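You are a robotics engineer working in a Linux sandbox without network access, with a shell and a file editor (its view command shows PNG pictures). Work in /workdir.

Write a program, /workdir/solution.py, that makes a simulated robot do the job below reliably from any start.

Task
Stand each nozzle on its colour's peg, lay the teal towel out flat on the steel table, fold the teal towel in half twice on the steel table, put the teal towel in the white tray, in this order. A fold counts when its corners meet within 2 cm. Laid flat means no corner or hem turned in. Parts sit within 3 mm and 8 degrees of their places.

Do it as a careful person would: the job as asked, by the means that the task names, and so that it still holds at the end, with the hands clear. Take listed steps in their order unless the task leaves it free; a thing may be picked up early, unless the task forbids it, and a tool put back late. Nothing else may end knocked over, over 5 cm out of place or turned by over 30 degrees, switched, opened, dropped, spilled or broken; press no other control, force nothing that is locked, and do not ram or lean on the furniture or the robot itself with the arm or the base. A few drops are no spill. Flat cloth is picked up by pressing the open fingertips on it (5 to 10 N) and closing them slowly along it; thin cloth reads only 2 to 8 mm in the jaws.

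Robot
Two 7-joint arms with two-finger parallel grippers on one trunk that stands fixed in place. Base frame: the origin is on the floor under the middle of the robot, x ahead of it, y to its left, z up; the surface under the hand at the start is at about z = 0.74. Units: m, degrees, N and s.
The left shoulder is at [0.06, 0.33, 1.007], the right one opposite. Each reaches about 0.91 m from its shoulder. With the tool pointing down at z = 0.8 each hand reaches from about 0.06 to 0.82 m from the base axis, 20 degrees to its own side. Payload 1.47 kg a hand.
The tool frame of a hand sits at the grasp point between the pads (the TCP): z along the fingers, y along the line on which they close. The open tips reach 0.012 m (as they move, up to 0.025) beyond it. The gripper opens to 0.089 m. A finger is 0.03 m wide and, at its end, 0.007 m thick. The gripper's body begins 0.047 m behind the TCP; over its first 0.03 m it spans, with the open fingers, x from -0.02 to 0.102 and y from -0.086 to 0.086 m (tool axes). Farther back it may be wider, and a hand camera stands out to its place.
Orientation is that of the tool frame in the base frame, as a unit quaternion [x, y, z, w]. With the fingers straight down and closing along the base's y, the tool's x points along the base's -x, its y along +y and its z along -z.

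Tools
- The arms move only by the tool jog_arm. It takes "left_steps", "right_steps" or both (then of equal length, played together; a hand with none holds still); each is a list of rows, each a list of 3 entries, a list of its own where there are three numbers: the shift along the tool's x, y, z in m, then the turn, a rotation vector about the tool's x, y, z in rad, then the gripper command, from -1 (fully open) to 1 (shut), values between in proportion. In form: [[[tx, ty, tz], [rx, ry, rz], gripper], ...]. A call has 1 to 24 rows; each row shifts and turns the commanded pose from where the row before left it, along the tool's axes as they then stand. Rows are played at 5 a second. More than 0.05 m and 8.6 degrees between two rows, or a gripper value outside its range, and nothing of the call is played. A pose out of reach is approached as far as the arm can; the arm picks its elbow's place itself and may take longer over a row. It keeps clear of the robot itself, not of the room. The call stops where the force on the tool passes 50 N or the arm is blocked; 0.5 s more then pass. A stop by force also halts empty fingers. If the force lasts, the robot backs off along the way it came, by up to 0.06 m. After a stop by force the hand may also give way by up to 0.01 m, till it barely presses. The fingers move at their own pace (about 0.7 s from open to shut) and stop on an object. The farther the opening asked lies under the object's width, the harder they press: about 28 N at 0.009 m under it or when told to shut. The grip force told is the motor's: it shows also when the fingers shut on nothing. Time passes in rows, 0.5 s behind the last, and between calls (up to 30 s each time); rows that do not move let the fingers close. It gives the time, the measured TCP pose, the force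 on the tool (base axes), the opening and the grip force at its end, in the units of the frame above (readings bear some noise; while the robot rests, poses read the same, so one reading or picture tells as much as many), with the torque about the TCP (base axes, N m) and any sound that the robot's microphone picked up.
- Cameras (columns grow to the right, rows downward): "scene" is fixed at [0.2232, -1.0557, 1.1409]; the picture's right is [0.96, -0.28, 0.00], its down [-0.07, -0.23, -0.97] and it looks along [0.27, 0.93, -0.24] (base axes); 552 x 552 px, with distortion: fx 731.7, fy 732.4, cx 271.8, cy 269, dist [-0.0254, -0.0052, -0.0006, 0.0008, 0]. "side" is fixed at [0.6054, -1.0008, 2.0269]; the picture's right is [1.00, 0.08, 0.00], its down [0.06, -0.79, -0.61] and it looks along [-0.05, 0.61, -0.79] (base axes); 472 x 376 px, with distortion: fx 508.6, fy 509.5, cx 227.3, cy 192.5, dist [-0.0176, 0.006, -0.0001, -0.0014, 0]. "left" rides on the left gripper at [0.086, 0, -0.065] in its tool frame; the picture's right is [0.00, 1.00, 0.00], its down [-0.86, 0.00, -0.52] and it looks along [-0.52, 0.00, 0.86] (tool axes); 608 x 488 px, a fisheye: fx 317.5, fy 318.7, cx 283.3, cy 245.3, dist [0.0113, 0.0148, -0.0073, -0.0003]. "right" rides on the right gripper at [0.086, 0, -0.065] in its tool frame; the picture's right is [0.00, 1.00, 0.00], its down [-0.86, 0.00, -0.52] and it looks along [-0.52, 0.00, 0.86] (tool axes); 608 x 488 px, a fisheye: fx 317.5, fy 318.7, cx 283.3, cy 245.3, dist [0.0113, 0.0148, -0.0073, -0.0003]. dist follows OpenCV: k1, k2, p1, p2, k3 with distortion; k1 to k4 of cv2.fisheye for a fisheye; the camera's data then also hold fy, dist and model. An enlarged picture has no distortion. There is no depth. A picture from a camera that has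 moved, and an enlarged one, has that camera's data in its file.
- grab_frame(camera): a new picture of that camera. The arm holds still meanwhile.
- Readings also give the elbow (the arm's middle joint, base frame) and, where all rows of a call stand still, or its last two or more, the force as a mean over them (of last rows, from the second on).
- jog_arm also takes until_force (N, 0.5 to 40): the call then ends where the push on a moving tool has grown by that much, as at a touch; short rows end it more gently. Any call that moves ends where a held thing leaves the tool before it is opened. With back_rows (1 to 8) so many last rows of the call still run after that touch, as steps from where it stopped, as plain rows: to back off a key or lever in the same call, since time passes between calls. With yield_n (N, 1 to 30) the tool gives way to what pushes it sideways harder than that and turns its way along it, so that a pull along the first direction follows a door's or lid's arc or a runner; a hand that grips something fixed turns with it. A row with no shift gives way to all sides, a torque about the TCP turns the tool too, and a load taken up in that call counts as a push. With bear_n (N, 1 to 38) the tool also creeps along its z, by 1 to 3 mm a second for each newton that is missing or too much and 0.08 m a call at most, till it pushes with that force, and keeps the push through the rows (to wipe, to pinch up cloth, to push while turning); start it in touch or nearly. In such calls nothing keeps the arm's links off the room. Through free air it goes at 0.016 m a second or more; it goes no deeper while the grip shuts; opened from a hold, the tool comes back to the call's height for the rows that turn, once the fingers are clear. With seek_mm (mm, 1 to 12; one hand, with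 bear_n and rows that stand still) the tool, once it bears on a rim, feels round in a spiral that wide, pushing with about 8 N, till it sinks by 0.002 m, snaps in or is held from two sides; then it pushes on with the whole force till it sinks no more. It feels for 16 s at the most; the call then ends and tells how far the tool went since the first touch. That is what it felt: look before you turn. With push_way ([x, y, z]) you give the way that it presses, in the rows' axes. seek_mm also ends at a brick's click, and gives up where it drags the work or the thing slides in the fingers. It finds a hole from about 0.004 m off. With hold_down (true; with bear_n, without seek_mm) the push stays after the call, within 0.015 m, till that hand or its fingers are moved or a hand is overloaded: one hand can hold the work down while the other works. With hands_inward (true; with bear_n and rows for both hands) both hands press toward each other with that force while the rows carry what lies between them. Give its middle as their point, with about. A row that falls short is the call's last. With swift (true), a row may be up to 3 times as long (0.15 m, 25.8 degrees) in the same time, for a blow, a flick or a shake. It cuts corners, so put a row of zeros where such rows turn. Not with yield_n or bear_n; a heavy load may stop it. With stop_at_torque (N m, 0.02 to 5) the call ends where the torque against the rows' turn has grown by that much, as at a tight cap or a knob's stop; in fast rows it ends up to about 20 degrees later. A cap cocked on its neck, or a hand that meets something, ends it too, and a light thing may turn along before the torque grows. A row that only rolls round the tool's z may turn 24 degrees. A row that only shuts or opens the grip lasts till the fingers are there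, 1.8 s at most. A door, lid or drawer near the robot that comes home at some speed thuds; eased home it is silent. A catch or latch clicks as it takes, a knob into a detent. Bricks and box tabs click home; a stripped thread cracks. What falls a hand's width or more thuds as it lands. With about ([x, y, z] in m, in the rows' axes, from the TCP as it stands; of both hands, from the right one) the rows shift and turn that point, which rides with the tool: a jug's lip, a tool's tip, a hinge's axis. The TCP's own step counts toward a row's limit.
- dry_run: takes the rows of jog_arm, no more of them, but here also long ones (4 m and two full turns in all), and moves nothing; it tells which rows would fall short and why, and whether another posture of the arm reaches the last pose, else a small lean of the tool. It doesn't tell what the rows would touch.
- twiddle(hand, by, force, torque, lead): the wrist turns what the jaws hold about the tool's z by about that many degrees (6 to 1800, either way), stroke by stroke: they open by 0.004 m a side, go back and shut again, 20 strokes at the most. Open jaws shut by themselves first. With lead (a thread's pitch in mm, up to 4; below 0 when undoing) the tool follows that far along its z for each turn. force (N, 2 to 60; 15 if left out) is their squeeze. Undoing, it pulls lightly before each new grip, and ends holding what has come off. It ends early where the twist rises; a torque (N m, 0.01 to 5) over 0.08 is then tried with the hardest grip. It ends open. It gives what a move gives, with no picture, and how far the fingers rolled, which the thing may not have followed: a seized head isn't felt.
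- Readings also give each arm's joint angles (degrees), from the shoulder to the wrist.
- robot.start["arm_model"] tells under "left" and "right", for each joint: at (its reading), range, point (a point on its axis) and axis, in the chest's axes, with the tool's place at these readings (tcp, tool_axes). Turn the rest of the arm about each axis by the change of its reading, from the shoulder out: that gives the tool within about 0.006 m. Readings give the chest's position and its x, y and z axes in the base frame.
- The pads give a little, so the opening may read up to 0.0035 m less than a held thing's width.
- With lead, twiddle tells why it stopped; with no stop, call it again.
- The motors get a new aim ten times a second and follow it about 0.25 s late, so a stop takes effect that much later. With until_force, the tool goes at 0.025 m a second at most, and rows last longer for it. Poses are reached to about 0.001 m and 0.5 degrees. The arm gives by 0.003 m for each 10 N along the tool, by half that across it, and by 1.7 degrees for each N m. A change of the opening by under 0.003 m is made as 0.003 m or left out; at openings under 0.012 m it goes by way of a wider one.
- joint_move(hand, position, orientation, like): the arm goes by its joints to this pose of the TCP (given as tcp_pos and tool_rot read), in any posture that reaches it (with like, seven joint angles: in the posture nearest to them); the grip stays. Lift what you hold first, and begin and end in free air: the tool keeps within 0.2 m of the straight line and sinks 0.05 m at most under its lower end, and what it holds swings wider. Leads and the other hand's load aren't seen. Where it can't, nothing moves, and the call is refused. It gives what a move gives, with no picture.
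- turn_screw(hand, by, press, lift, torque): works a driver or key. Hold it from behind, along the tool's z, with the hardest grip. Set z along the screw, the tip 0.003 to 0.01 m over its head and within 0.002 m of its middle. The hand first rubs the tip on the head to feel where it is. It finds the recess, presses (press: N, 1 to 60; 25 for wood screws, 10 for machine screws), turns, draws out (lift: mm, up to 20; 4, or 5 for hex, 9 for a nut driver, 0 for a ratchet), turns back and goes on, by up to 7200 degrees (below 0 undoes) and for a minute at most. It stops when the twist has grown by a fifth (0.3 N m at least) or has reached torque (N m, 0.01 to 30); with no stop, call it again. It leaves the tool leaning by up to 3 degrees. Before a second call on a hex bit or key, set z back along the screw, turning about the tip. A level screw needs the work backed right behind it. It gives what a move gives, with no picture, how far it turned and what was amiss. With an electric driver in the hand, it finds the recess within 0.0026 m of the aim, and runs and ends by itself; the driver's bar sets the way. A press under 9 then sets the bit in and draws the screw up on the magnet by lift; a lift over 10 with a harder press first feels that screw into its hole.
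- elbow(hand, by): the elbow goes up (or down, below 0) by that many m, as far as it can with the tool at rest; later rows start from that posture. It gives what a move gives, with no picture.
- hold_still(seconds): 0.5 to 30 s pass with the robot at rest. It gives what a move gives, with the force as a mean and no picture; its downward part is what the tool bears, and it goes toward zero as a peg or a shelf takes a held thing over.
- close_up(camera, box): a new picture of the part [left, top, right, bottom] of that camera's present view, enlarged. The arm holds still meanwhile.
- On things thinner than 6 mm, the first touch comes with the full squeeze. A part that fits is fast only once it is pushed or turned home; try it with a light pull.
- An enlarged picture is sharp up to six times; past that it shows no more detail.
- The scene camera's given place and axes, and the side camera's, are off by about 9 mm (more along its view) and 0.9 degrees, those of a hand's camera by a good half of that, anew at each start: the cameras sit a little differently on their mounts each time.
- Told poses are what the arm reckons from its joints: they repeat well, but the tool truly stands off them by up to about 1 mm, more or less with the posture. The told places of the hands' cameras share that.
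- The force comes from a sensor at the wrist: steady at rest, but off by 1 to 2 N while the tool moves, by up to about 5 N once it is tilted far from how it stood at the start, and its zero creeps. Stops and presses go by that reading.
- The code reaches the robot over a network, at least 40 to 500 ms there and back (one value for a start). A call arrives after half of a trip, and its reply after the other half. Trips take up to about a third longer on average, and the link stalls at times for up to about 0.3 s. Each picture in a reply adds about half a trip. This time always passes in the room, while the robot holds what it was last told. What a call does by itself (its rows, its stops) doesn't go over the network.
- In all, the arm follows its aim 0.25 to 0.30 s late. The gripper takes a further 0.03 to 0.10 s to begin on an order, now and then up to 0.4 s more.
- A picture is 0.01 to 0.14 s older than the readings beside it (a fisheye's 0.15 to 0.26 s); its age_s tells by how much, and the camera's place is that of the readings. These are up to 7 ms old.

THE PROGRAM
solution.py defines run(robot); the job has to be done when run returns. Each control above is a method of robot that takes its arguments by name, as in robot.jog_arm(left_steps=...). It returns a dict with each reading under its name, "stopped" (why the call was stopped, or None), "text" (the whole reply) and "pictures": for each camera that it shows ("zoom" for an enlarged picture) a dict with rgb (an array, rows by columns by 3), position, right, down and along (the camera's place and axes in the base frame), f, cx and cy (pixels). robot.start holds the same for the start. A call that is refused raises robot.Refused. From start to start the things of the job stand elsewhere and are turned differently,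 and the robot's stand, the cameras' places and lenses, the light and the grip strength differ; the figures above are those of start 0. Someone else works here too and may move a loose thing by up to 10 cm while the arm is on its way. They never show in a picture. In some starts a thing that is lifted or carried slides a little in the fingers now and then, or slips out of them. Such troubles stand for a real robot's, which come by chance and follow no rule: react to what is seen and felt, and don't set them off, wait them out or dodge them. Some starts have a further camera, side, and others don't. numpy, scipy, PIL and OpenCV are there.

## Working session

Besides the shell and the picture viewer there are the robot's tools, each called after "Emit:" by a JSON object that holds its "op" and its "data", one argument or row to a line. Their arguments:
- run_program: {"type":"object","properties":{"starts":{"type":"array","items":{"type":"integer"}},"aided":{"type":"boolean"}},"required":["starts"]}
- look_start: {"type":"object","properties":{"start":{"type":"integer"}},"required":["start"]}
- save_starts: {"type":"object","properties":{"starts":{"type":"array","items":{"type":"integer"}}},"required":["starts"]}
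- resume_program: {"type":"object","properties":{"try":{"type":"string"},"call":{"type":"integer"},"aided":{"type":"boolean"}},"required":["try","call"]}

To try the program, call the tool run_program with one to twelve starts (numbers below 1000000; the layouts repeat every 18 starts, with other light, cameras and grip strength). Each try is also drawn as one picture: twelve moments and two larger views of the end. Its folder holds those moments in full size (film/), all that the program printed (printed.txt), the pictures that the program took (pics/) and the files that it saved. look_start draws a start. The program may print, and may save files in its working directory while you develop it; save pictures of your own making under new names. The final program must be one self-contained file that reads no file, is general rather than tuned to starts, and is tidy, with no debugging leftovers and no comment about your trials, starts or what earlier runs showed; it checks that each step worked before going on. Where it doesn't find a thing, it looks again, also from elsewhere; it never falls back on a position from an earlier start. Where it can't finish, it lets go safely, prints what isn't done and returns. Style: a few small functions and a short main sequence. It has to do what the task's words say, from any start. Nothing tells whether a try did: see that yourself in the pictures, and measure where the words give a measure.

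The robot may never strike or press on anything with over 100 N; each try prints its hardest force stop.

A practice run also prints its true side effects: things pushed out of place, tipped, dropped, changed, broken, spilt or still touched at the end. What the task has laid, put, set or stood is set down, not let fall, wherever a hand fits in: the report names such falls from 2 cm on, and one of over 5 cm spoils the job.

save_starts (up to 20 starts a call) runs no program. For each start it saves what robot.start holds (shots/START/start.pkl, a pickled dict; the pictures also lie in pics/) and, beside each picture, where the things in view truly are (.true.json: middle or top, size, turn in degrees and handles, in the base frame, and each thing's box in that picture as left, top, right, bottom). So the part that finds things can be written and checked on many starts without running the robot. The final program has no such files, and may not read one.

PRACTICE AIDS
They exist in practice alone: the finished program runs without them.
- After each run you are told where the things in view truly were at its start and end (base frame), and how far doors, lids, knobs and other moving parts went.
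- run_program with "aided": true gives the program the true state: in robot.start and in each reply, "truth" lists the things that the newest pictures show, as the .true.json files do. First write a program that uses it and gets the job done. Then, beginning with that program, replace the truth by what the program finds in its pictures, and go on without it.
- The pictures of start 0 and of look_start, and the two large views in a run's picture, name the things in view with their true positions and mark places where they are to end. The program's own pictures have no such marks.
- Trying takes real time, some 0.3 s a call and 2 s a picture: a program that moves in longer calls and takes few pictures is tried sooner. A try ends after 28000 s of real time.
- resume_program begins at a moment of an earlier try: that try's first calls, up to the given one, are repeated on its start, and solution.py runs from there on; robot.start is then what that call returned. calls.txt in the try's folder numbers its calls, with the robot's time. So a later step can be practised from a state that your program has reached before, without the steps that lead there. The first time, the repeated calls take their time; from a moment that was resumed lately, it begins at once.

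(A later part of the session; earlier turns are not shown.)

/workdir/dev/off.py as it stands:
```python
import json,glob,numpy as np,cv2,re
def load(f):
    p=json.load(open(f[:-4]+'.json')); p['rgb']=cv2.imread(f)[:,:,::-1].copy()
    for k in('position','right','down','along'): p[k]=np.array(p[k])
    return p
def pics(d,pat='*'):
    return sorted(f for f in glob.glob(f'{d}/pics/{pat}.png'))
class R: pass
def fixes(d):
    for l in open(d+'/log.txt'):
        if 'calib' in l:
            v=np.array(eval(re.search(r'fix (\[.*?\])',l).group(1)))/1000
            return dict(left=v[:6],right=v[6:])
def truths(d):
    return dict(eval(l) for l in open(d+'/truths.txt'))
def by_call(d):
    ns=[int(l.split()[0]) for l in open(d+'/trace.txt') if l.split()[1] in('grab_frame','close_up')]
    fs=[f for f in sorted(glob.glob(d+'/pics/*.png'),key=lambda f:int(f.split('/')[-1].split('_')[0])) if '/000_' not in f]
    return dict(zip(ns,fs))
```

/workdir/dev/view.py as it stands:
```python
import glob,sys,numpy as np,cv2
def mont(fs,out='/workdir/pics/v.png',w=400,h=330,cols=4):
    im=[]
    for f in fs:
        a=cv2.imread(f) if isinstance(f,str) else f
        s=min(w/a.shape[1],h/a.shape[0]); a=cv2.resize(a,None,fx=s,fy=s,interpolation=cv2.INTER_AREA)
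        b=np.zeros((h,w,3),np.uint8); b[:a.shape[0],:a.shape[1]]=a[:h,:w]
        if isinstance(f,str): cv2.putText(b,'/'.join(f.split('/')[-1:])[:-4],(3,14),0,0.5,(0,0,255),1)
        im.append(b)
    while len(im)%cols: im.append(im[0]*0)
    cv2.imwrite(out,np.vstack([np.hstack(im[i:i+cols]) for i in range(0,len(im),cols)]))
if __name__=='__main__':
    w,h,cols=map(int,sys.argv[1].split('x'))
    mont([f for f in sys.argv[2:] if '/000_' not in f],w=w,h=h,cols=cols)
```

View /workdir/pics/v.png

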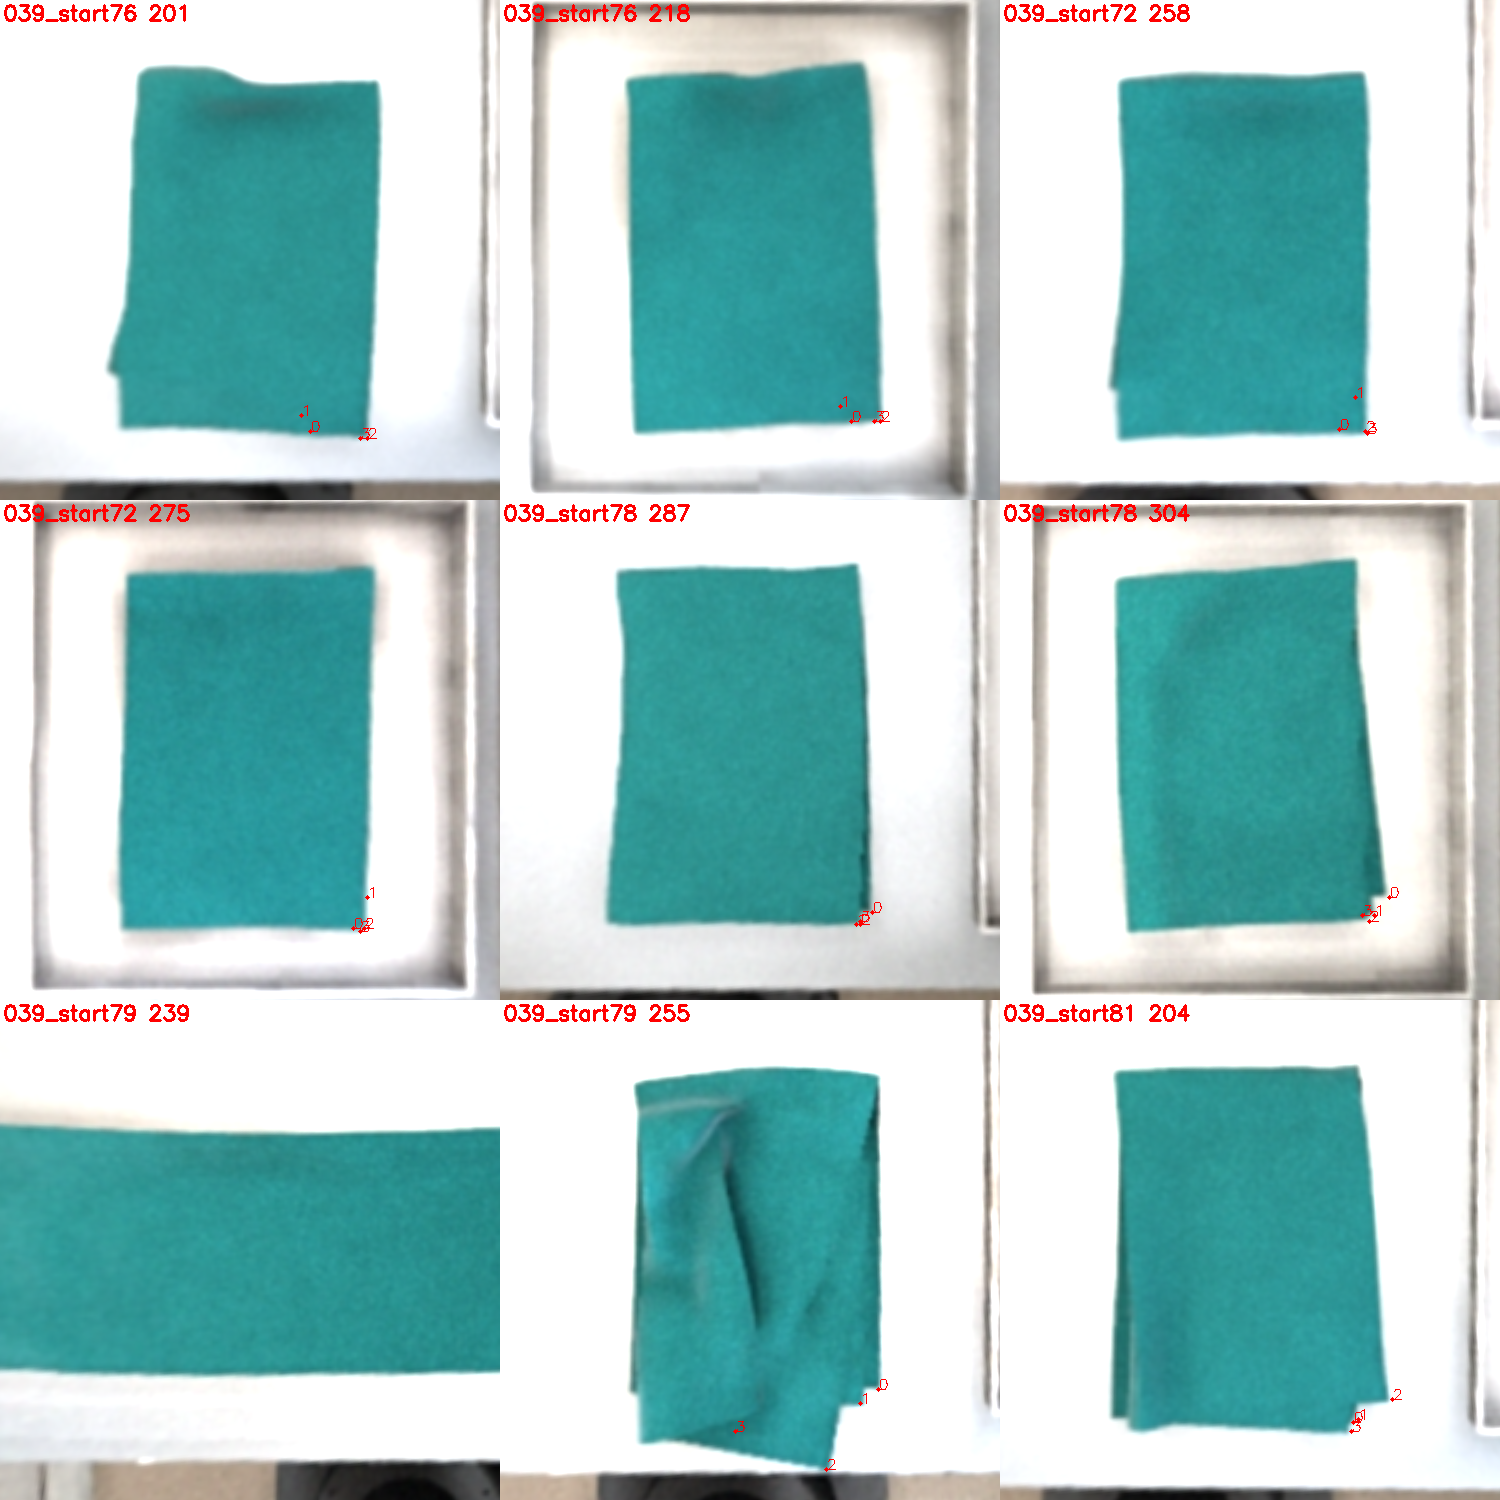

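```bash
cd /workdir/dev; cat sm.py | head -40; python sm.py '039*' | cut -c1-600; python sm.py '040*' | cut -c1-600
```

```text
import sys,re,glob
for d in sorted(glob.glob(f'/workdir/runs/{sys.argv[1]}')):
    out='== '+d.split('/')[-1]
    for l in open(d+'/log.txt'):
        n,l=re.match(r'\[(\d+) \d+s\] *(.*)',l).groups(); w=l.split()
        if w[0] in('SPREAD','FOLD1','FOLD2','END','REFOLD1','PACKET'):
            o=re.search(r'open ([\d.]+)',l); out+=f"\n{n}:{w[0][:6].replace('SPREAD','')} {o and o.group(1)}"
            if len(sys.argv)>2 and (not o or float(o.group(1))>0.8 or w[0]!='SPREAD'): out+=' '+re.sub(r'open [\d.]+ |size |fill [\d.]+ | flaws.*|sides ','',l[len(w[0]):].replace(', ',','))
        elif w[0]=='first': out+=f" first{w[1][0].upper()}{w[-1]}"
        elif w[0]=='hem': out+=f" {'SMOOTH' if w[1]=='1' else 'FLIP'} {w[2].replace('0.0','.0')}"
        elif w[0]=='next': out+=f" >{w[1][0].upper()}{w[-1].replace('0.0','.0')}"
        elif w[0]=='changed' and float(w[2])>0.25: out+=f" chg{w[2][:4]}"
        elif w[0]=='lifted': out+=' w'+'/'.join(f"{float(x)*1000:.1f}" for x in w[1].strip('[]').split(','))
        elif w[0]=='thin': out+=' THIN'+w[1]
        elif w[0] in ('stand','bring','wall'): out+=' '+w[0]+n
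        elif w[0]=='taut': out+=f" T{w[1][:5]}"
        elif w[0]=='LOST': out+=f" LOST{w[3][:4]}"
        elif w[0] in('MISS','caught'): out+=f" {w[0]}{n}"
        elif w[0] in('hung','shaken'): out+=' '+w[0][0]+w[1].split(',')[-1][1:-1]
        elif w[0]=='plough' and w[2]!='{}': out+=' PL'+w[1]+''.join(h[0].upper() for h in ('left','right') if h in l)
        elif w[0]=='VARIANT': out+=l[7:]
    print(out)
== 039_start72 {tuck:0 inset:0.032 limit:700 seed:10} MISS69 stand70 MISS76 MISS79 MISS81 MISS83 stand84 stand97
147: 0.34 firstR[1,0.004] w2.4 h.447 s.452 >L[3,.005] w2.9 T0.416
180: 0.6 FLIP [[3,.043],[0,.036]] w2.9/2.4 T0.285
199: 0.75 PL1LR
207: 0.92 SMOOTH [[3,.037],[0,.041]] w2.4/2.4 T0.287
226: 0.99 w2.4/2.4
242:FOLD1 0.52 w3.6
258:FOLD2 0.26 w4.1
275:END 0.25
== 039_start73 {tuck:0 inset:0.032 limit:700 seed:6}
90: 0.26 firstR[3,0.05] w4.0 h.36 s.366 >L[1,.004] w2.0 T0.356
123: 0.53 firstL[0,0.007] w2.0 h.455 s.459 >R[2,.033] w2.4 T0.429
156: 0.57 FLIP [[1,.037],[2,.024]] w2.4/2.4 T0.297
175: 0.41 firstR[3,0.007] w2.4 h.445 s.442 >L[1,.006] w2.4 T0.427
208: 0.61 FLIP [[0,.038],[3,.034]] w2.4/1.6 T0.307
227: 0.69 PL1R
235: 0.72 PL1R
243: 0.73 PL1R
251: 0.73 firstL[0,0.062] w3.6 h.409 s.404 >R[2,.004] w2.7 T0.389
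284: 0.44 firstR[1,0.006] w2.4 h.431 s.428 >L[3,.006] w1.6 T0.418
320: 0.57 FLIP [[3,.036],[0,.038]] w2.4/2.4 T0.293
339: 0.71 PL1LR
348: 0.78 PL1LR
357: 0.66 firstL[2,0.006] w2.7 h.42 s.414 >R[0,.004] w2.4 T0.390
390: 0.55 FLIP [[3,.034],[0,.041]] w2.4/2.7 T0.288
409: 0.41
== 039_start74 {tuck:0 inset:0.032 limit:700 seed:4}
83: 0.27 firstR[1,0.023] w2.7 h.409 s.412 >L[3,.005] w2.4 T0.408
116: 0.53 FLIP [[3,.038],[0,.037]] w2.4/2.4 T0.303
135: 0.78 PL1LR
143: 0.86 PL1LR
152: 0.97 SMOOTH [[3,.033],[0,.036]] w2.4/2.4 T0.303
171: 0.98 w2.4/2.4
187:FOLD1 0.52 w4.1
204:FOLD2 0.27 w6.5
221:END 0.28
== 039_start75 {tuck:0.008 inset:0.032 limit:700 seed:7}
82: 0.29 firstR[1,0.004] w2.4 h.442 s.453 >L[3,.007] w3.1 T0.401
115: 0.59 firstR[0,0.003] w1.7 h.47 s.474 >L[2,.004] THIN[0.] >L[2,.004] w2.4 T0.446
159: 0.58 FLIP [[3,.034],[0,.054]] w2.0/2.0 T0.271
178: 0.85 PL1LR
186: 0.98 SMOOTH [[3,.038],[0,.039]] w2.4/2.4 T0.302
206: 1.0 w2.4/2.7
222:FOLD1 0.51 w4.1
238:FOLD2 0.25 w6.1
255:END 0.27
== 039_start76 {tuck:0.008 inset:0.032 limit:700 seed:3}
82: 0.35 firstR[1,0.005] w2.4 h.429 s.438 >L[3,.005] w4.0 T0.418
115: 0.61 FLIP [[3,.039],[0,.037]] w2.4/2.4 T0.302
134: 0.79 PL1LR
142: 0.88 PL1L
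150: 0.98 SMOOTH [[3,.036],[0,.036]] w2.9/2.4 T0.292
169: 1.0 w2.4/2.9
185:FOLD1 0.51 w5.6
201:FOLD2 0.26 w4.5
218:END 0.26
== 039_start77 {tuck:0.008 inset:0.032 limit:700 seed:9}
87: 0.29 firstR[1,0.005] w2.5 h.444 s.449 >L[3,.005] w3.7 T0.416
120: 0.6 FLIP [[3,.038],[0,.036]] w1.5/2.5 THIN[0.0015,0.0025]
133: 0.61 FLIP [[3,.046],[0,.043]] w2.5/2.5 T0.288
152: 0.78 PL1LR
160: 0.87 PL1L
168: 0.98 SMOOTH [[3,.038],[0,.037]] w2.8/2.5 T0.302
187: 0.99 w2.5/2.5
204:FOLD1 0.52 w5.9
220:FOLD2 0.26 w6.8
237:END 0.27
== 039_start78 {tuck:0.008 inset:0.032 limit:700 seed:11}
83: 0.31 firstL[3,0.005] w2.4 h.433 s.444 >R[1,.008] w11.7 T0.408
116: 0.57 firstR[2,0.003] w2.0 h.467 s.494 >L[0,.004] THIN[0.] >L[0,.005] w1.1 LOST0.00 h.492 s.492
168: 0.39 firstR[0,0.004] w2.4 h.44 s.439 >L[2,.003] w2.4 T0.424
201: 0.59 FLIP [[2,.051],[1,.036]] w2.4/2.4 T0.284
220: 0.78 PL1LR
228: 0.85 PL1LR
236: 0.96 SMOOTH [[2,.037],[1,.038]] w2.4/2.4 T0.302
255: 0.99 w2.4/2.4
271:FOLD1 0.52 w4.0
287:FOLD2 0.27 w4.0
304:END 0.26
== 039_start79 {tuck:0 inset:0.032 limit:700 seed:8}
83: 0.31 firstL[3,0.005] w2.4 h.436 s.438 >R[1,.003] w2.4 T0.406
116: 0.53 firstL[2,0.028] THIN[0.]
128: 0.54 firstR[1,0.004] w2.4 h.459 s.457 >L[3,.003] w2.4 T0.41
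161: 0.62 FLIP [[2,.036],[1,.012]] w2.4/2.4 T0.302
180: 0.76 PL1LR
188: 0.83 PL1R
196: 0.86 PL1LR
204: 0.97 SMOOTH [[2,.04],[1,.026]] w2.4/2.4 T0.303
223: 0.98 w2.4/2.4
239:FOLD1 0.5 w6.4
255:FOLD2 0.28
258: 0.28 firstR[2,0.002] THIN[0.]
270: 0.27 firstR[0,0.172] w2.4 h.329 s.331 >L[1,.007]
294: 0.19 firstR[0,0.006] chg0.32
300: 0.19 firstR[0,0.006] chg0.31
306: 0.19 firstR[1,0.006] w5.6 h.285 s.286 >LNone
331: 0.25 firstR[0,0.005] w2.0 h.438 s.471 >L[2,.007] w2.4 T0.438
364: 0.58 FLIP [[2,.05],[1,.035]] w2.4/2.4 T0.286
383: 0.79 PL1LR
391: 0.96
== 039_start80 {tuck:0.008 inset:0.032 limit:700 seed:1} stand57 bring57 stand76 stand103 stand117
167: 0.26 firstR[1,0.005] w2.3 h.445 s.45 >L[3,.003] w0.0 THIN[0.] >L[3,.004] w2.3 T0.414
211: 0.59 FLIP [[3,.042],[0,.037]] w4.0/2.3 THIN[0.004,0.0023]
224: 0.6 firstR[0,0.005] w2.3 h.441 s.448 >L[2,.003] w2.3 T0.428
258: 0.58 firstR[1,0.003] w1.6 h.405 s.478 >L[3,.042] w3.2 T0.407
291: 0.54 FLIP [[2,.037],[1,.044]] w2.3/4.0 THIN[0.0023,0.004]
304: 0.57 FLIP [[2,.04],[1,.028]] w2.3/3.6 T0.289
323: 0.71 PL1LR
331: 0.77 PL1LR
339: 0.91 SMOOTH [[2,.038],[1,.03]] w2.3/2.3 T0.285
358: 0.97
== 039_start81 {tuck:0 inset:0.032 limit:700 seed:2}
93: 0.28 firstR[1,0.005] w2.4 h.445 s.443 >L[3,.003] w3.2 T0.414
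126: 0.6 FLIP [[3,.032],[0,.036]] w2.4/2.4 T0.304
145: 0.82 PL1LR
153: 0.99 SMOOTH [[3,.031],[0,.037]] w2.9/2.4 T0.290
172: 0.97 w2.4/2.4
188:FOLD1 0.51 w3.5
204:FOLD2 0.28 THIN[0.0013]
217:END 0.28 w0.0 THIN[0.]
234:END 0.27 w1.3 THIN[0.0013]
251:END 0.28 THIN[0.0024]
267:END 0.27 w1.9 THIN[0.0019]
284:END 0.27
290: 0.27 firstR[3,0.127] w12.5 h.413 s.414 >L[1,.002] w2.9 T0.378
323: 0.72 FLIP [[0,.036],[3,.04]] w2.4/2.4 T0.287
342: 0.78 PL1LR
350: 0.95 SMOOTH [[0,.042],[3,.034]] w2.9/2.4 T0.286
369: 0.97
== 039_start82 {tuck:0.008 inset:0.032 limit:700 seed:5}
82: 0.32 firstR[1,0.005] w2.4 h.445 s.442 >L[3,.004] w2.8 T0.411
115: 0.61 FLIP [[3,.041],[0,.036]] w3.2/2.4 T0.291
134: 0.77 PL1LR
142: 0.87 PL1LR
150: 0.96 SMOOTH [[3,.036],[0,.036]] w2.4/2.4 T0.290
172: 0.98 w2.4/2.4
188:FOLD1 0.52 w4.6
204:FOLD2 0.27 w6.3
221:END 0.27
== 039_start89 {tuck:0 inset:0.032 limit:700 seed:0}
94: 0.25 firstR[1,0.01] w2.9 h.428 s.419 >L[3,.003] THIN[0.] >L[3,.003] w1.9 T0.415
137: 0.54 FLIP [[3,.042],[0,.035]] w3.2/2.4 T0.287
156: 0.72 PL1LR
164: 0.86 PL1LR
173: 0.91
176: 0.91
179: 0.91 FLIP [[2,.034],[1,.038]] w3.2/2.4 T0.27
198: 0.78 PL1LR
206: 0.87 PL1LR
215: 0.94 PL1L
223: 0.95 PL1L
231: 0.95 FLIP [[3,.07],[0,.038]] w2.4/2.4 T0.253
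250: 0.53 firstR[1,0.003] w2.4 h.429 s.428 >L[3,.017] w2.4 T0.412
283: 0.59 FLIP [[2,.035],[1,.04]] w2.4/8.8 THIN[0.0024,0.0088]
296: 0.59 FLIP [[2,.039],[1,.043]] w2.4/2.9 T0.286
315: 0.77 PL1LR
323: 0.83 PL1LR
332: 0.66 firstL[2,0.003] w2.4 h.433 s.445 >R[0,.004] w1.9 T0.437
365: 0.57
== 040_start100 {tuck:0 inset:0.032 limit:700 seed:8}
29: 0.32 firstR[1,0.005] w2.5 h.445 s.449 >L[3,.005] w8.1 T0.418
62: 0.62 FLIP [[3,.043],[0,.036]] w2.8/2.5 T0.286
81: 0.69 PL1R
89: 0.75 firstR[1,0.005] w2.5 h.442 s.453 >L[3,.004] w2.5 T0.419
122: 0.61 FLIP [[2,.038],[1,.04]] w2.5/3.1 T0.286
141: 0.68 firstR[0,0.004] w2.0 h.474 s.483 >L[2,.005] w2.5 T0.447
174: 0.6 FLIP [[3,.037],[0,.054]] w2.5/2.5 T0.286
193: 0.74
== 040_start101 {tuck:0 inset:0.032 limit:700 seed:4}
30: 0.4 firstR[1,0.006] w2.5 h.44 s.448 >L[3,.004] w2.2 T0.418
63: 0.59 FLIP [[3,.035],[0,.037]] w3.2/2.5 T0.285
82: 0.73 PL1LR
90: 0.82 PL1L
98: 0.8 PL1LR
106: 0.88 SMOOTH [[3,.035],[0,.042]] w3.2/2.5 T0.255
125: 0.93 PL1L
133: 0.93 SMOOTH [[3,.037],[0,.036]] w2.5/2.5 T0.302
152: 0.99 w2.5/2.5
168:FOLD1 0.51 THIN[0.0022]
== 040_start102 {tuck:0.008 inset:0.032 limit:700 seed:9}
28: 0.37 firstR[1,0.003] w2.0 h.478 s.48 >L[3,.005] w2.4 T0.431
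61: 0.63 FLIP [[3,.038],[0,.034]] w2.4/2.4 T0.302
81: 0.78 PL1LR
89: 0.98 PL1L
97: 0.99 w2.0/2.4
113:FOLD1 0.52 w12.1
146:FOLD2 0.29 THIN[0.]
158:FOLD2 0.29 THIN[0.]
170:FOLD2 0.28 THIN[0.002]
182:FOLD2 0.27
== 040_start103 {tuck:0 inset:0.032 limit:700 seed:6}
30: 0.32 firstR[1,0.006] w2.4 h.445 s.45 >L[3,.006] w3.5 T0.413
63: 0.59 FLIP [[3,.039],[0,.035]] w2.4/2.4 T0.301
82: 0.71 PL1LR
90: 0.82 PL1L
98: 0.93 PL1L
106: 0.98 w2.4/2.4
122:FOLD1 0.52 w3.3 THIN[0.0033]
== 040_start105 {tuck:0 inset:0.032 limit:700 seed:10}
30: 0.29 firstR[1,0.005] w2.4 h.444 s.451 >L[3,.005] w4.0 T0.407
63: 0.61 FLIP [[3,.034],[0,.035]] w2.4/2.4 T0.302
82: 0.75 PL1LR
90: 0.86 PL1LR
98: 0.97 SMOOTH [[3,.033],[0,.037]] w2.4/2.4 T0.302
117: 0.97 w2.4/2.4
133:FOLD1 0.5 w4.0
166:FOLD2 0.26 w6.0
184:FOLD2 0.27 w4.4
202:FOLD2 0.26 w6.0
220:FOLD2 0.27
== 040_start106 {tuck:0 inset:0.032 limit:700 seed:2}
29: 0.31 firstR[1,0.028] w3.2 h.404 s.433 >L[3,.005] w2.4 T0.42
62: 0.5 firstR[0,0.005] w2.0 h.468 s.482 >L[2,.015] w2.4 T0.43
97: 0.59 firstR[1,0.004] w2.4 h.376 s.453 >L[3,.034] w2.8 T0.389
131: 0.64 FLIP [[3,.024],[0,.036]] w2.4/2.4 T0.302
150: 0.59
== 040_start90 {tuck:0.008 inset:0.032 limit:700 seed:5}
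29: 0.34 firstR[1,0.006] w2.3 h.443 s.449 >L[3,.003] w2.9 T0.428 MISS57 MISS59
62: 0.57 FLIP [[3,.04],[0,.038]] w3.2/2.3 T0.301
81: 0.48 firstR[0,0.043] w3.2 h.399 s.404 >L[2,.004] w2.3 T0.411
114: 0.51 FLIP [[2,.039],[1,.036]] w8.4/2.3 THIN[0.0084,0.0023]
127: 0.51 firstR[3,0.005] w2.3 h.4 s.456 >L[1,.005] w3.5 T0.393
161: 0.6 firstR[2,0.006] w2.3 h.435 s.442 >L[0,.003] w2.0 T0.438
198: 0.39
== 040_start92 {tuck:0.008 inset:0.032 limit:700 seed:3}
29: 0.27 firstR[1,0.022] w2.7 h.422 s.425 >L[3,.004] w0.9 T0.406
62: 0.55 firstL[2,0.004] w2.1 h.397 s.458 >R[0,.005] w2.4 T0.431
96: 0.45 FLIP [[2,.044],[1,.037]] w1.5/2.4 THIN[0.0015,0.0024]
109: 0.45 firstL[3,0.004] w2.1 h.474 s.472 >R[1,.005] w1.5 T0.431
143: 0.5 firstR[0,0.003] w2.1 h.483 s.483 >L[2,.005] THIN[0.] >L[2,.006] w3.3 T0.458 MISS182 MISS184
187: 0.59
== 040_start93 {tuck:0.008 inset:0.032 limit:700 seed:7}
29: 0.29 firstR[1,0.004] w2.4 h.44 s.455 >L[3,.009] w4.0 T0.405
63: 0.59 FLIP [[3,.043],[0,.035]] w4.0/2.4 THIN[0.004,0.0024]
76: 0.59 FLIP [[3,.046],[0,.041]] w4.0/2.4 T0.286
95: 0.71 PL1LR
103: 0.76 firstR[1,0.004] w2.4 h.409 s.429 >L[3,.005] w3.6 T0.383
137: 0.4 firstR[0,0.015] w2.0 h.424 s.428 >L[2,.004] w2.4 T0.409
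170: 0.41
== 040_start94 {tuck:0.008 inset:0.032 limit:700 seed:11}
29: 0.35 firstR[1,0.006] w3.0 h.426 s.446 >L[3,.002] w3.3 T0.418
63: 0.61 FLIP [[3,.038],[0,.036]] w3.3/2.2 T0.302
82: 0.73 PL1R
90: 0.78 firstR[1,0.005] w3.0 h.425 s.436 >L[3,.005] w5.2 T0.372
124: 0.5 FLIP [[2,.037],[1,.037]] w2.2/2.2 T0.302
144: 0.76 PL1LR
152: 0.86 PL1LR
160: 0.97 SMOOTH [[2,.033],[1,.036]] w2.2/3.0 T0.302
180: 1.0 w3.0/2.2
196:FOLD1 0.5 w6.7
229:FOLD2 0.27 w4.8
247:FOLD2 0.25 w5.9
265:FOLD2 0.26 w4.4
283:FOLD2 0.28
== 040_start95 {tuck:0 inset:0.032 limit:700 seed:0}
28: 0.29 firstR[1,0.005] w2.2 h.446 s.448 >L[3,.006] w12.6 T0.409
61: 0.6 FLIP [[3,.045],[0,.036]] w3.7/2.2 T0.287
80: 0.69 PL1R
88: 0.75 firstL[2,0.004] w2.2 h.447 s.447 >R[0,.002] w1.9 T0.380
122: 0.64 FLIP [[3,.037],[0,.033]] THIN[0.,0.]
134: 0.64 FLIP [[3,.039],[0,.035]] w2.2/3.0 T0.304
153: 0.66 firstL[2,0.003] w3.0 h.422 s.438 >R[0,.005] w1.5 T0.450
186: 0.57
== 040_start99 {tuck:0.008 inset:0.032 limit:700 seed:1}
29: 0.28 firstR[1,0.004] w2.4 h.448 s.443 >L[3,.005] w2.4 T0.417
62: 0.63 FLIP [[3,.04],[0,.034]] w2.4/2.4 T0.302
82: 0.8 PL1LR
90: 0.97 SMOOTH [[3,.034],[0,.037]] w2.4/2.4 T0.293
109: 0.99 w2.4/2.4
125:FOLD1 0.51 w6.0
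158:FOLD2 0.28 w4.8
176:FOLD2 0.27 w5.2
194:FOLD2 0.27 w4.4
212:FOLD2 0.27
```

```bash
cd /workdir/dev; cat t24.py; python t24.py 040_start100:62,81,89,141 040_start93:76,95,103 040_start94:63,82,90 040_start95:61,80,88,153 039_start73:227,339
```

```text
"""t24.py RUN:n,n,... : enhanced top views of SPREAD states with the plough strokes"""
from sol import *
import off,re,glob,sys
from view import mont
ims=[]
for a in sys.argv[1:]:
    r,ns=a.split(':'); d=glob.glob('/workdir/runs/'+r)[0]; bc=off.by_call(d); fx=off.fixes(d); L=open(d+'/log.txt').read().splitlines()
    try: tr=off.truths(d)
    except Exception: tr={}
    for n in map(int,ns.split(',')):
        views=[View(off.load(bc[m]),fx[h]) for m,h in zip((n-1,n),HANDS)]
        tw=Towel(views); c=tw.centre
        g=np.stack(np.meshgrid(c[0]+np.arange(0.18,-0.16,-0.001),c[1]+np.arange(0.23,-0.23,-0.001),indexing='ij'),-1)
        w=np.clip((g[...,1]-c[1])/0.1+0.5,0,1)
        im=sum(k*(lambda z:z-np.median(z[tw.covers(g)]))(np.log(v.sample(v.balanced[...,1],g,CLOTH_Z)+0.01)) for v,k in zip(views,(w,1-w)))
        im=cv2.cvtColor(np.clip(im*330+128,0,255).astype(np.uint8),cv2.COLOR_GRAY2BGR)
        px=lambda k:(int((c[1]+0.23-k[1])*1000),int((c[0]+0.18-k[0])*1000))
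        for t in tr.get(n,[]):
            for i,k in enumerate(t.get('own_corners',[])): cv2.circle(im,px(k),2,(0,0,255),-1); cv2.putText(im,str(i),px(k),0,0.5,(0,0,255),1)
        for l in L:
            if l.startswith(f'[{n} ') and ' plough ' in l:
                for s,wy,gp in [eval(x) for x in re.findall(r':(\[\[.*?\],[\d.]+\])',l)]:
                    s=np.array(s); cv2.arrowedLine(im,px(s),px(s+gp*np.array(wy)),(255,0,0),1)
        cv2.putText(im,f"{d[-2:]} {n}",(3,335),0,0.7,(255,0,0),2); ims.append(im)
mont(ims,w=400,h=296,cols=4)
```

View /workdir/pics/v.png

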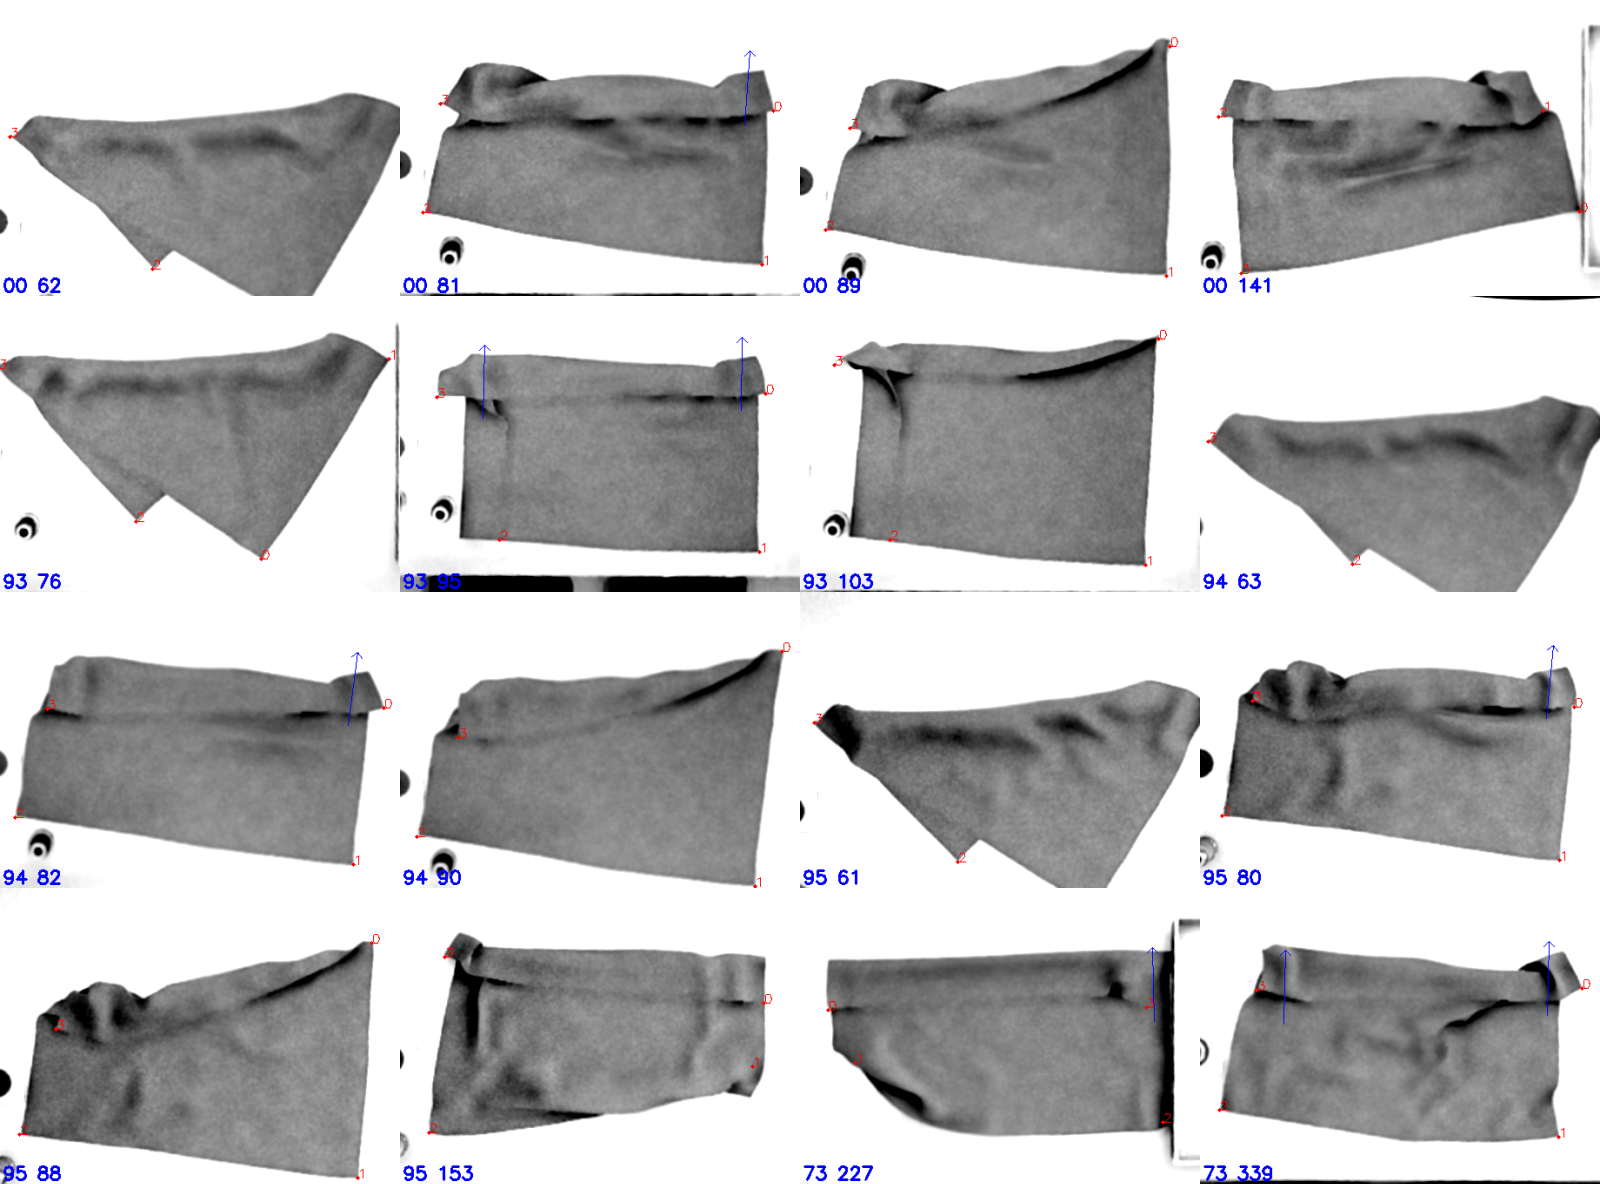

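```bash
cd /workdir/runs/040_start90; grep -E "tuck|wall|calib|MISS" log.txt | cut -c1-250; grep -o "steel table[^}]*}" truths.txt | head -1; python - <<'E'
import re
for l in open('trace.txt'):
    m=re.search(r'l:(\[.*?\]) F(\[.*?\]) g\S+ e(\[.*?\]) q(\[.*?\])',l)
    if m:
        p,F,e,q=map(eval,m.groups())
        if e[1]>0.40 or p[1]>0.33 or 'STOP' in l: print(l.split()[0],l.split()[1],l.split()[2],p,F,e,q,l[l.find('STOP'):][:200] if 'STOP' in l else '', l[l.find('|'):][:150])
E
```

```text
[0 0s] VARIANT {tuck:0.008 inset:0.032 limit:700 seed:5}
[13 17s] calib 23 7 rms mm 0.1216 fix [5.0678,4.5597,-7.873,-1.4015,-3.7724,-1.1533,5.0532,2.2346,3.4191,-2.0679,5.3688,-0.9398] pegs [0.5906,0.3357,0.5904,0.2821,0.5902,0.2282,0.5902,0.1744]
[15 20s]   tuck 0.5039 0.4496 [22.5,-8.4,-11.0,127.4,-5.3,49.1,14.4] [-13.0,-9.0,23.0,127.0,2.0,49.0,9.0]
[57 108s]   MISS left [0.6974,0.1257,0.773,252.5939,0.0,-0.0,0.0] [0.7039,0.1234,0.8005]
[59 113s]   MISS left [0.7039,0.1234,0.855,252.4338,1.9823,-0.9619,0.035] [0.6987,0.1263,0.8283]
[153 294s]   tuck 0.4808 0.4568 [-83.2,19.7,127.5,107.2,-17.2,85.1,91.5] [-134.0,11.0,169.0,108.0,-4.0,83.0,80.0]
[161 308s]   tuck 0.5802 0.5342 [-111.3,3.6,141.2,113.7,-6.9,47.6,33.0] [-140.0,3.0,169.0,114.0,-4.0,48.0,31.0]
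[170 326s]   tuck 0.5584 0.5198 [-126.7,16.4,153.8,120.9,-10.3,60.7,31.0] [-148.0,15.0,173.0,121.0,-3.0,60.0,26.0]
[189 374s]   tuck 0.4983 0.4481 [-123.5,-15.9,135.7,80.8,11.4,87.7,78.9] [-106.0,-27.0,107.0,80.0,26.0,91.0,70.0]
steel table', 'top': [0.735, -0.05, 0.74], 'size': [1.044, 0.574], 'yaw': -90.0}
54 jog_arm t=100.0 [0.5634, 0.1354, 1.0939] [0.5, -1.5, -0.1] [0.18, 0.313, 1.2787] [-4.9, 14.8, 31.4, 79.8, -7.4, 87.3, 98.7] STOP stopped in row 3 (right hand): the force on the tool changed by as much as was asked; the commanded pose now lies on the row's line, as far along as the tool got | stopped in row 3 (right hand):  | stopped in row 3 (right hand): the force on the tool changed by as much as was asked; the commanded pose now lies on the row's line, as far along as
66 jog_arm t=122.1 [0.7005, 0.1035, 0.7982] [0.6, 0.2, 0.7] [0.333, 0.3, 1.1217] [-0.1, 58.8, 34.8, 63.6, -32.0, 66.8, -1.9] STOP stopped in row 2 (left hand): the force on the tool passed its limit at 50 N (the readings are from after the stop); the commanded pose is now the measured one | stops so far: 1, the hardest at 5 | stops so far: 1, the hardest at 50 N | stopped in row 2 (left hand): the force on the tool passed its limit at 50 N (the readings are from after the
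67 jog_arm t=124.5 [0.7034, 0.1044, 0.7743] [-0.6, -0.2, 2.2] [0.336, 0.3002, 1.1142] [0.3, 60.4, 33.3, 64.6, -32.8, 63.3, -1.1] STOP stopped in row 1 (left hand): the force on the tool changed by as much as was asked; the commanded pose now lies on the row's line, as far along as the tool got | stops so far: 1, the hardest at  | stops so far: 1, the hardest at 50 N | stopped in row 1 (left hand): the force on the tool changed by as much as was asked; the commanded pose now l
72 jog_arm t=135.6 [0.5639, 0.0724, 1.0937] [0.2, -1.5, 0.1] [0.212, 0.297, 1.2609] [0.3, 22.9, 37.2, 70.6, -13.6, 90.9, 35.1] STOP stopped in row 2 (left hand): the force on the tool changed by as much as was asked; the commanded pose now lies on the row's line, as far along as the tool got | stops so far: 1, the hardest at  | stops so far: 1, the hardest at 50 N | stopped in row 2 (left hand): the force on the tool changed by as much as was asked; the commanded pose now l
106 jog_arm t=202.2 [0.563, 0.1276, 1.095] [0.8, -1.9, 0.2] [0.191, 0.3238, 1.2739] [-13.9, 18.0, 45.1, 78.4, -12.4, 88.6, 75.4] STOP stopped in row 3 (left hand): the force on the tool changed by as much as was asked; the commanded pose now lies on the row's line, as far along as the tool got | stops so far: 1, the hardest at  | stops so far: 1, the hardest at 50 N | stopped in row 3 (left hand): the force on the tool changed by as much as was asked; the commanded pose now l
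152 jog_arm t=291.4 [0.5626, 0.119, 1.0953] [0.9, -1.5, -0.1] [0.155, 0.2009, 1.2582] [-108.7, -27.4, 112.0, 76.3, 25.2, 92.6, 51.8] STOP stopped in row 3 (right hand): the force on the tool changed by as much as was asked; the commanded pose now lies on the row's line, as far along as the tool got | stops so far: 1, the hardest at | stops so far: 1, the hardest at 50 N | stopped in row 3 (right hand): the force on the tool changed by as much as was asked; the commanded pose now 
153 jog_arm t=294.0 [0.4177, 0.1005, 1.0938] [0.7, -0.1, 0.0] [0.11, 0.3928, 1.294] [-83.2, 19.7, 127.5, 107.2, -17.2, 85.1, 91.5] STOP stopped in row 5 (left hand): the arm was blocked (forearm on something outside); the commanded pose is now the measured one | the left forearm leant on something, up to 218 N | hardest press of  | the left forearm leant on something, up to 218 N | hardest press of base, trunk or arm so far: 210 N | stops so far: 2, the hardest at 50 N | stoppe
163 jog_arm t=314.6 [0.4821, 0.1489, 1.0578] [1.0, 0.5, 0.0] [0.056, 0.374, 1.301] [-126.8, 16.3, 153.9, 120.9, -10.2, 60.7, 31.0] STOP stopped in row 4 (left hand): the arm was blocked (forearm on something outside); the commanded pose is now the measured one | the left forearm leant on something, up to 71 N | hardest press of b | the left forearm leant on something, up to 71 N | hardest press of base, trunk or arm so far: 210 N | stops so far: 3, the hardest at 50 N | stopped
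172 jog_arm t=329.0 [0.4623, 0.1818, 1.0616] [0.8, 0.5, -0.2] [0.035, 0.3711, 1.3009] [-140.0, 18.5, 163.5, 122.0, -7.6, 66.3, 26.3] STOP stopped in row 3 (left hand): the arm was blocked (forearm on something outside); the commanded pose is now the measured one | the left forearm leant on something, up to 245 N | hardest press of  | the left forearm leant on something, up to 245 N | hardest press of base, trunk or arm so far: 242 N | stops so far: 4, the hardest at 50 N | stoppe
189 jog_arm t=373.5 [0.5618, 0.1435, 1.0939] [0.4, -1.8, -0.2] [0.155, 0.253, 1.2779] [-123.5, -15.9, 135.7, 80.8, 11.4, 87.7, 78.9] STOP stopped in row 3 (right hand): the force on the tool changed by as much as was asked; the commanded pose now lies on the row's line, as far along as the tool got | hardest press of base, trunk or | hardest press of base, trunk or arm so far: 242 N | stops so far: 4, the hardest at 50 N | stopped in row 3 (right hand): the force on the tool chan
```

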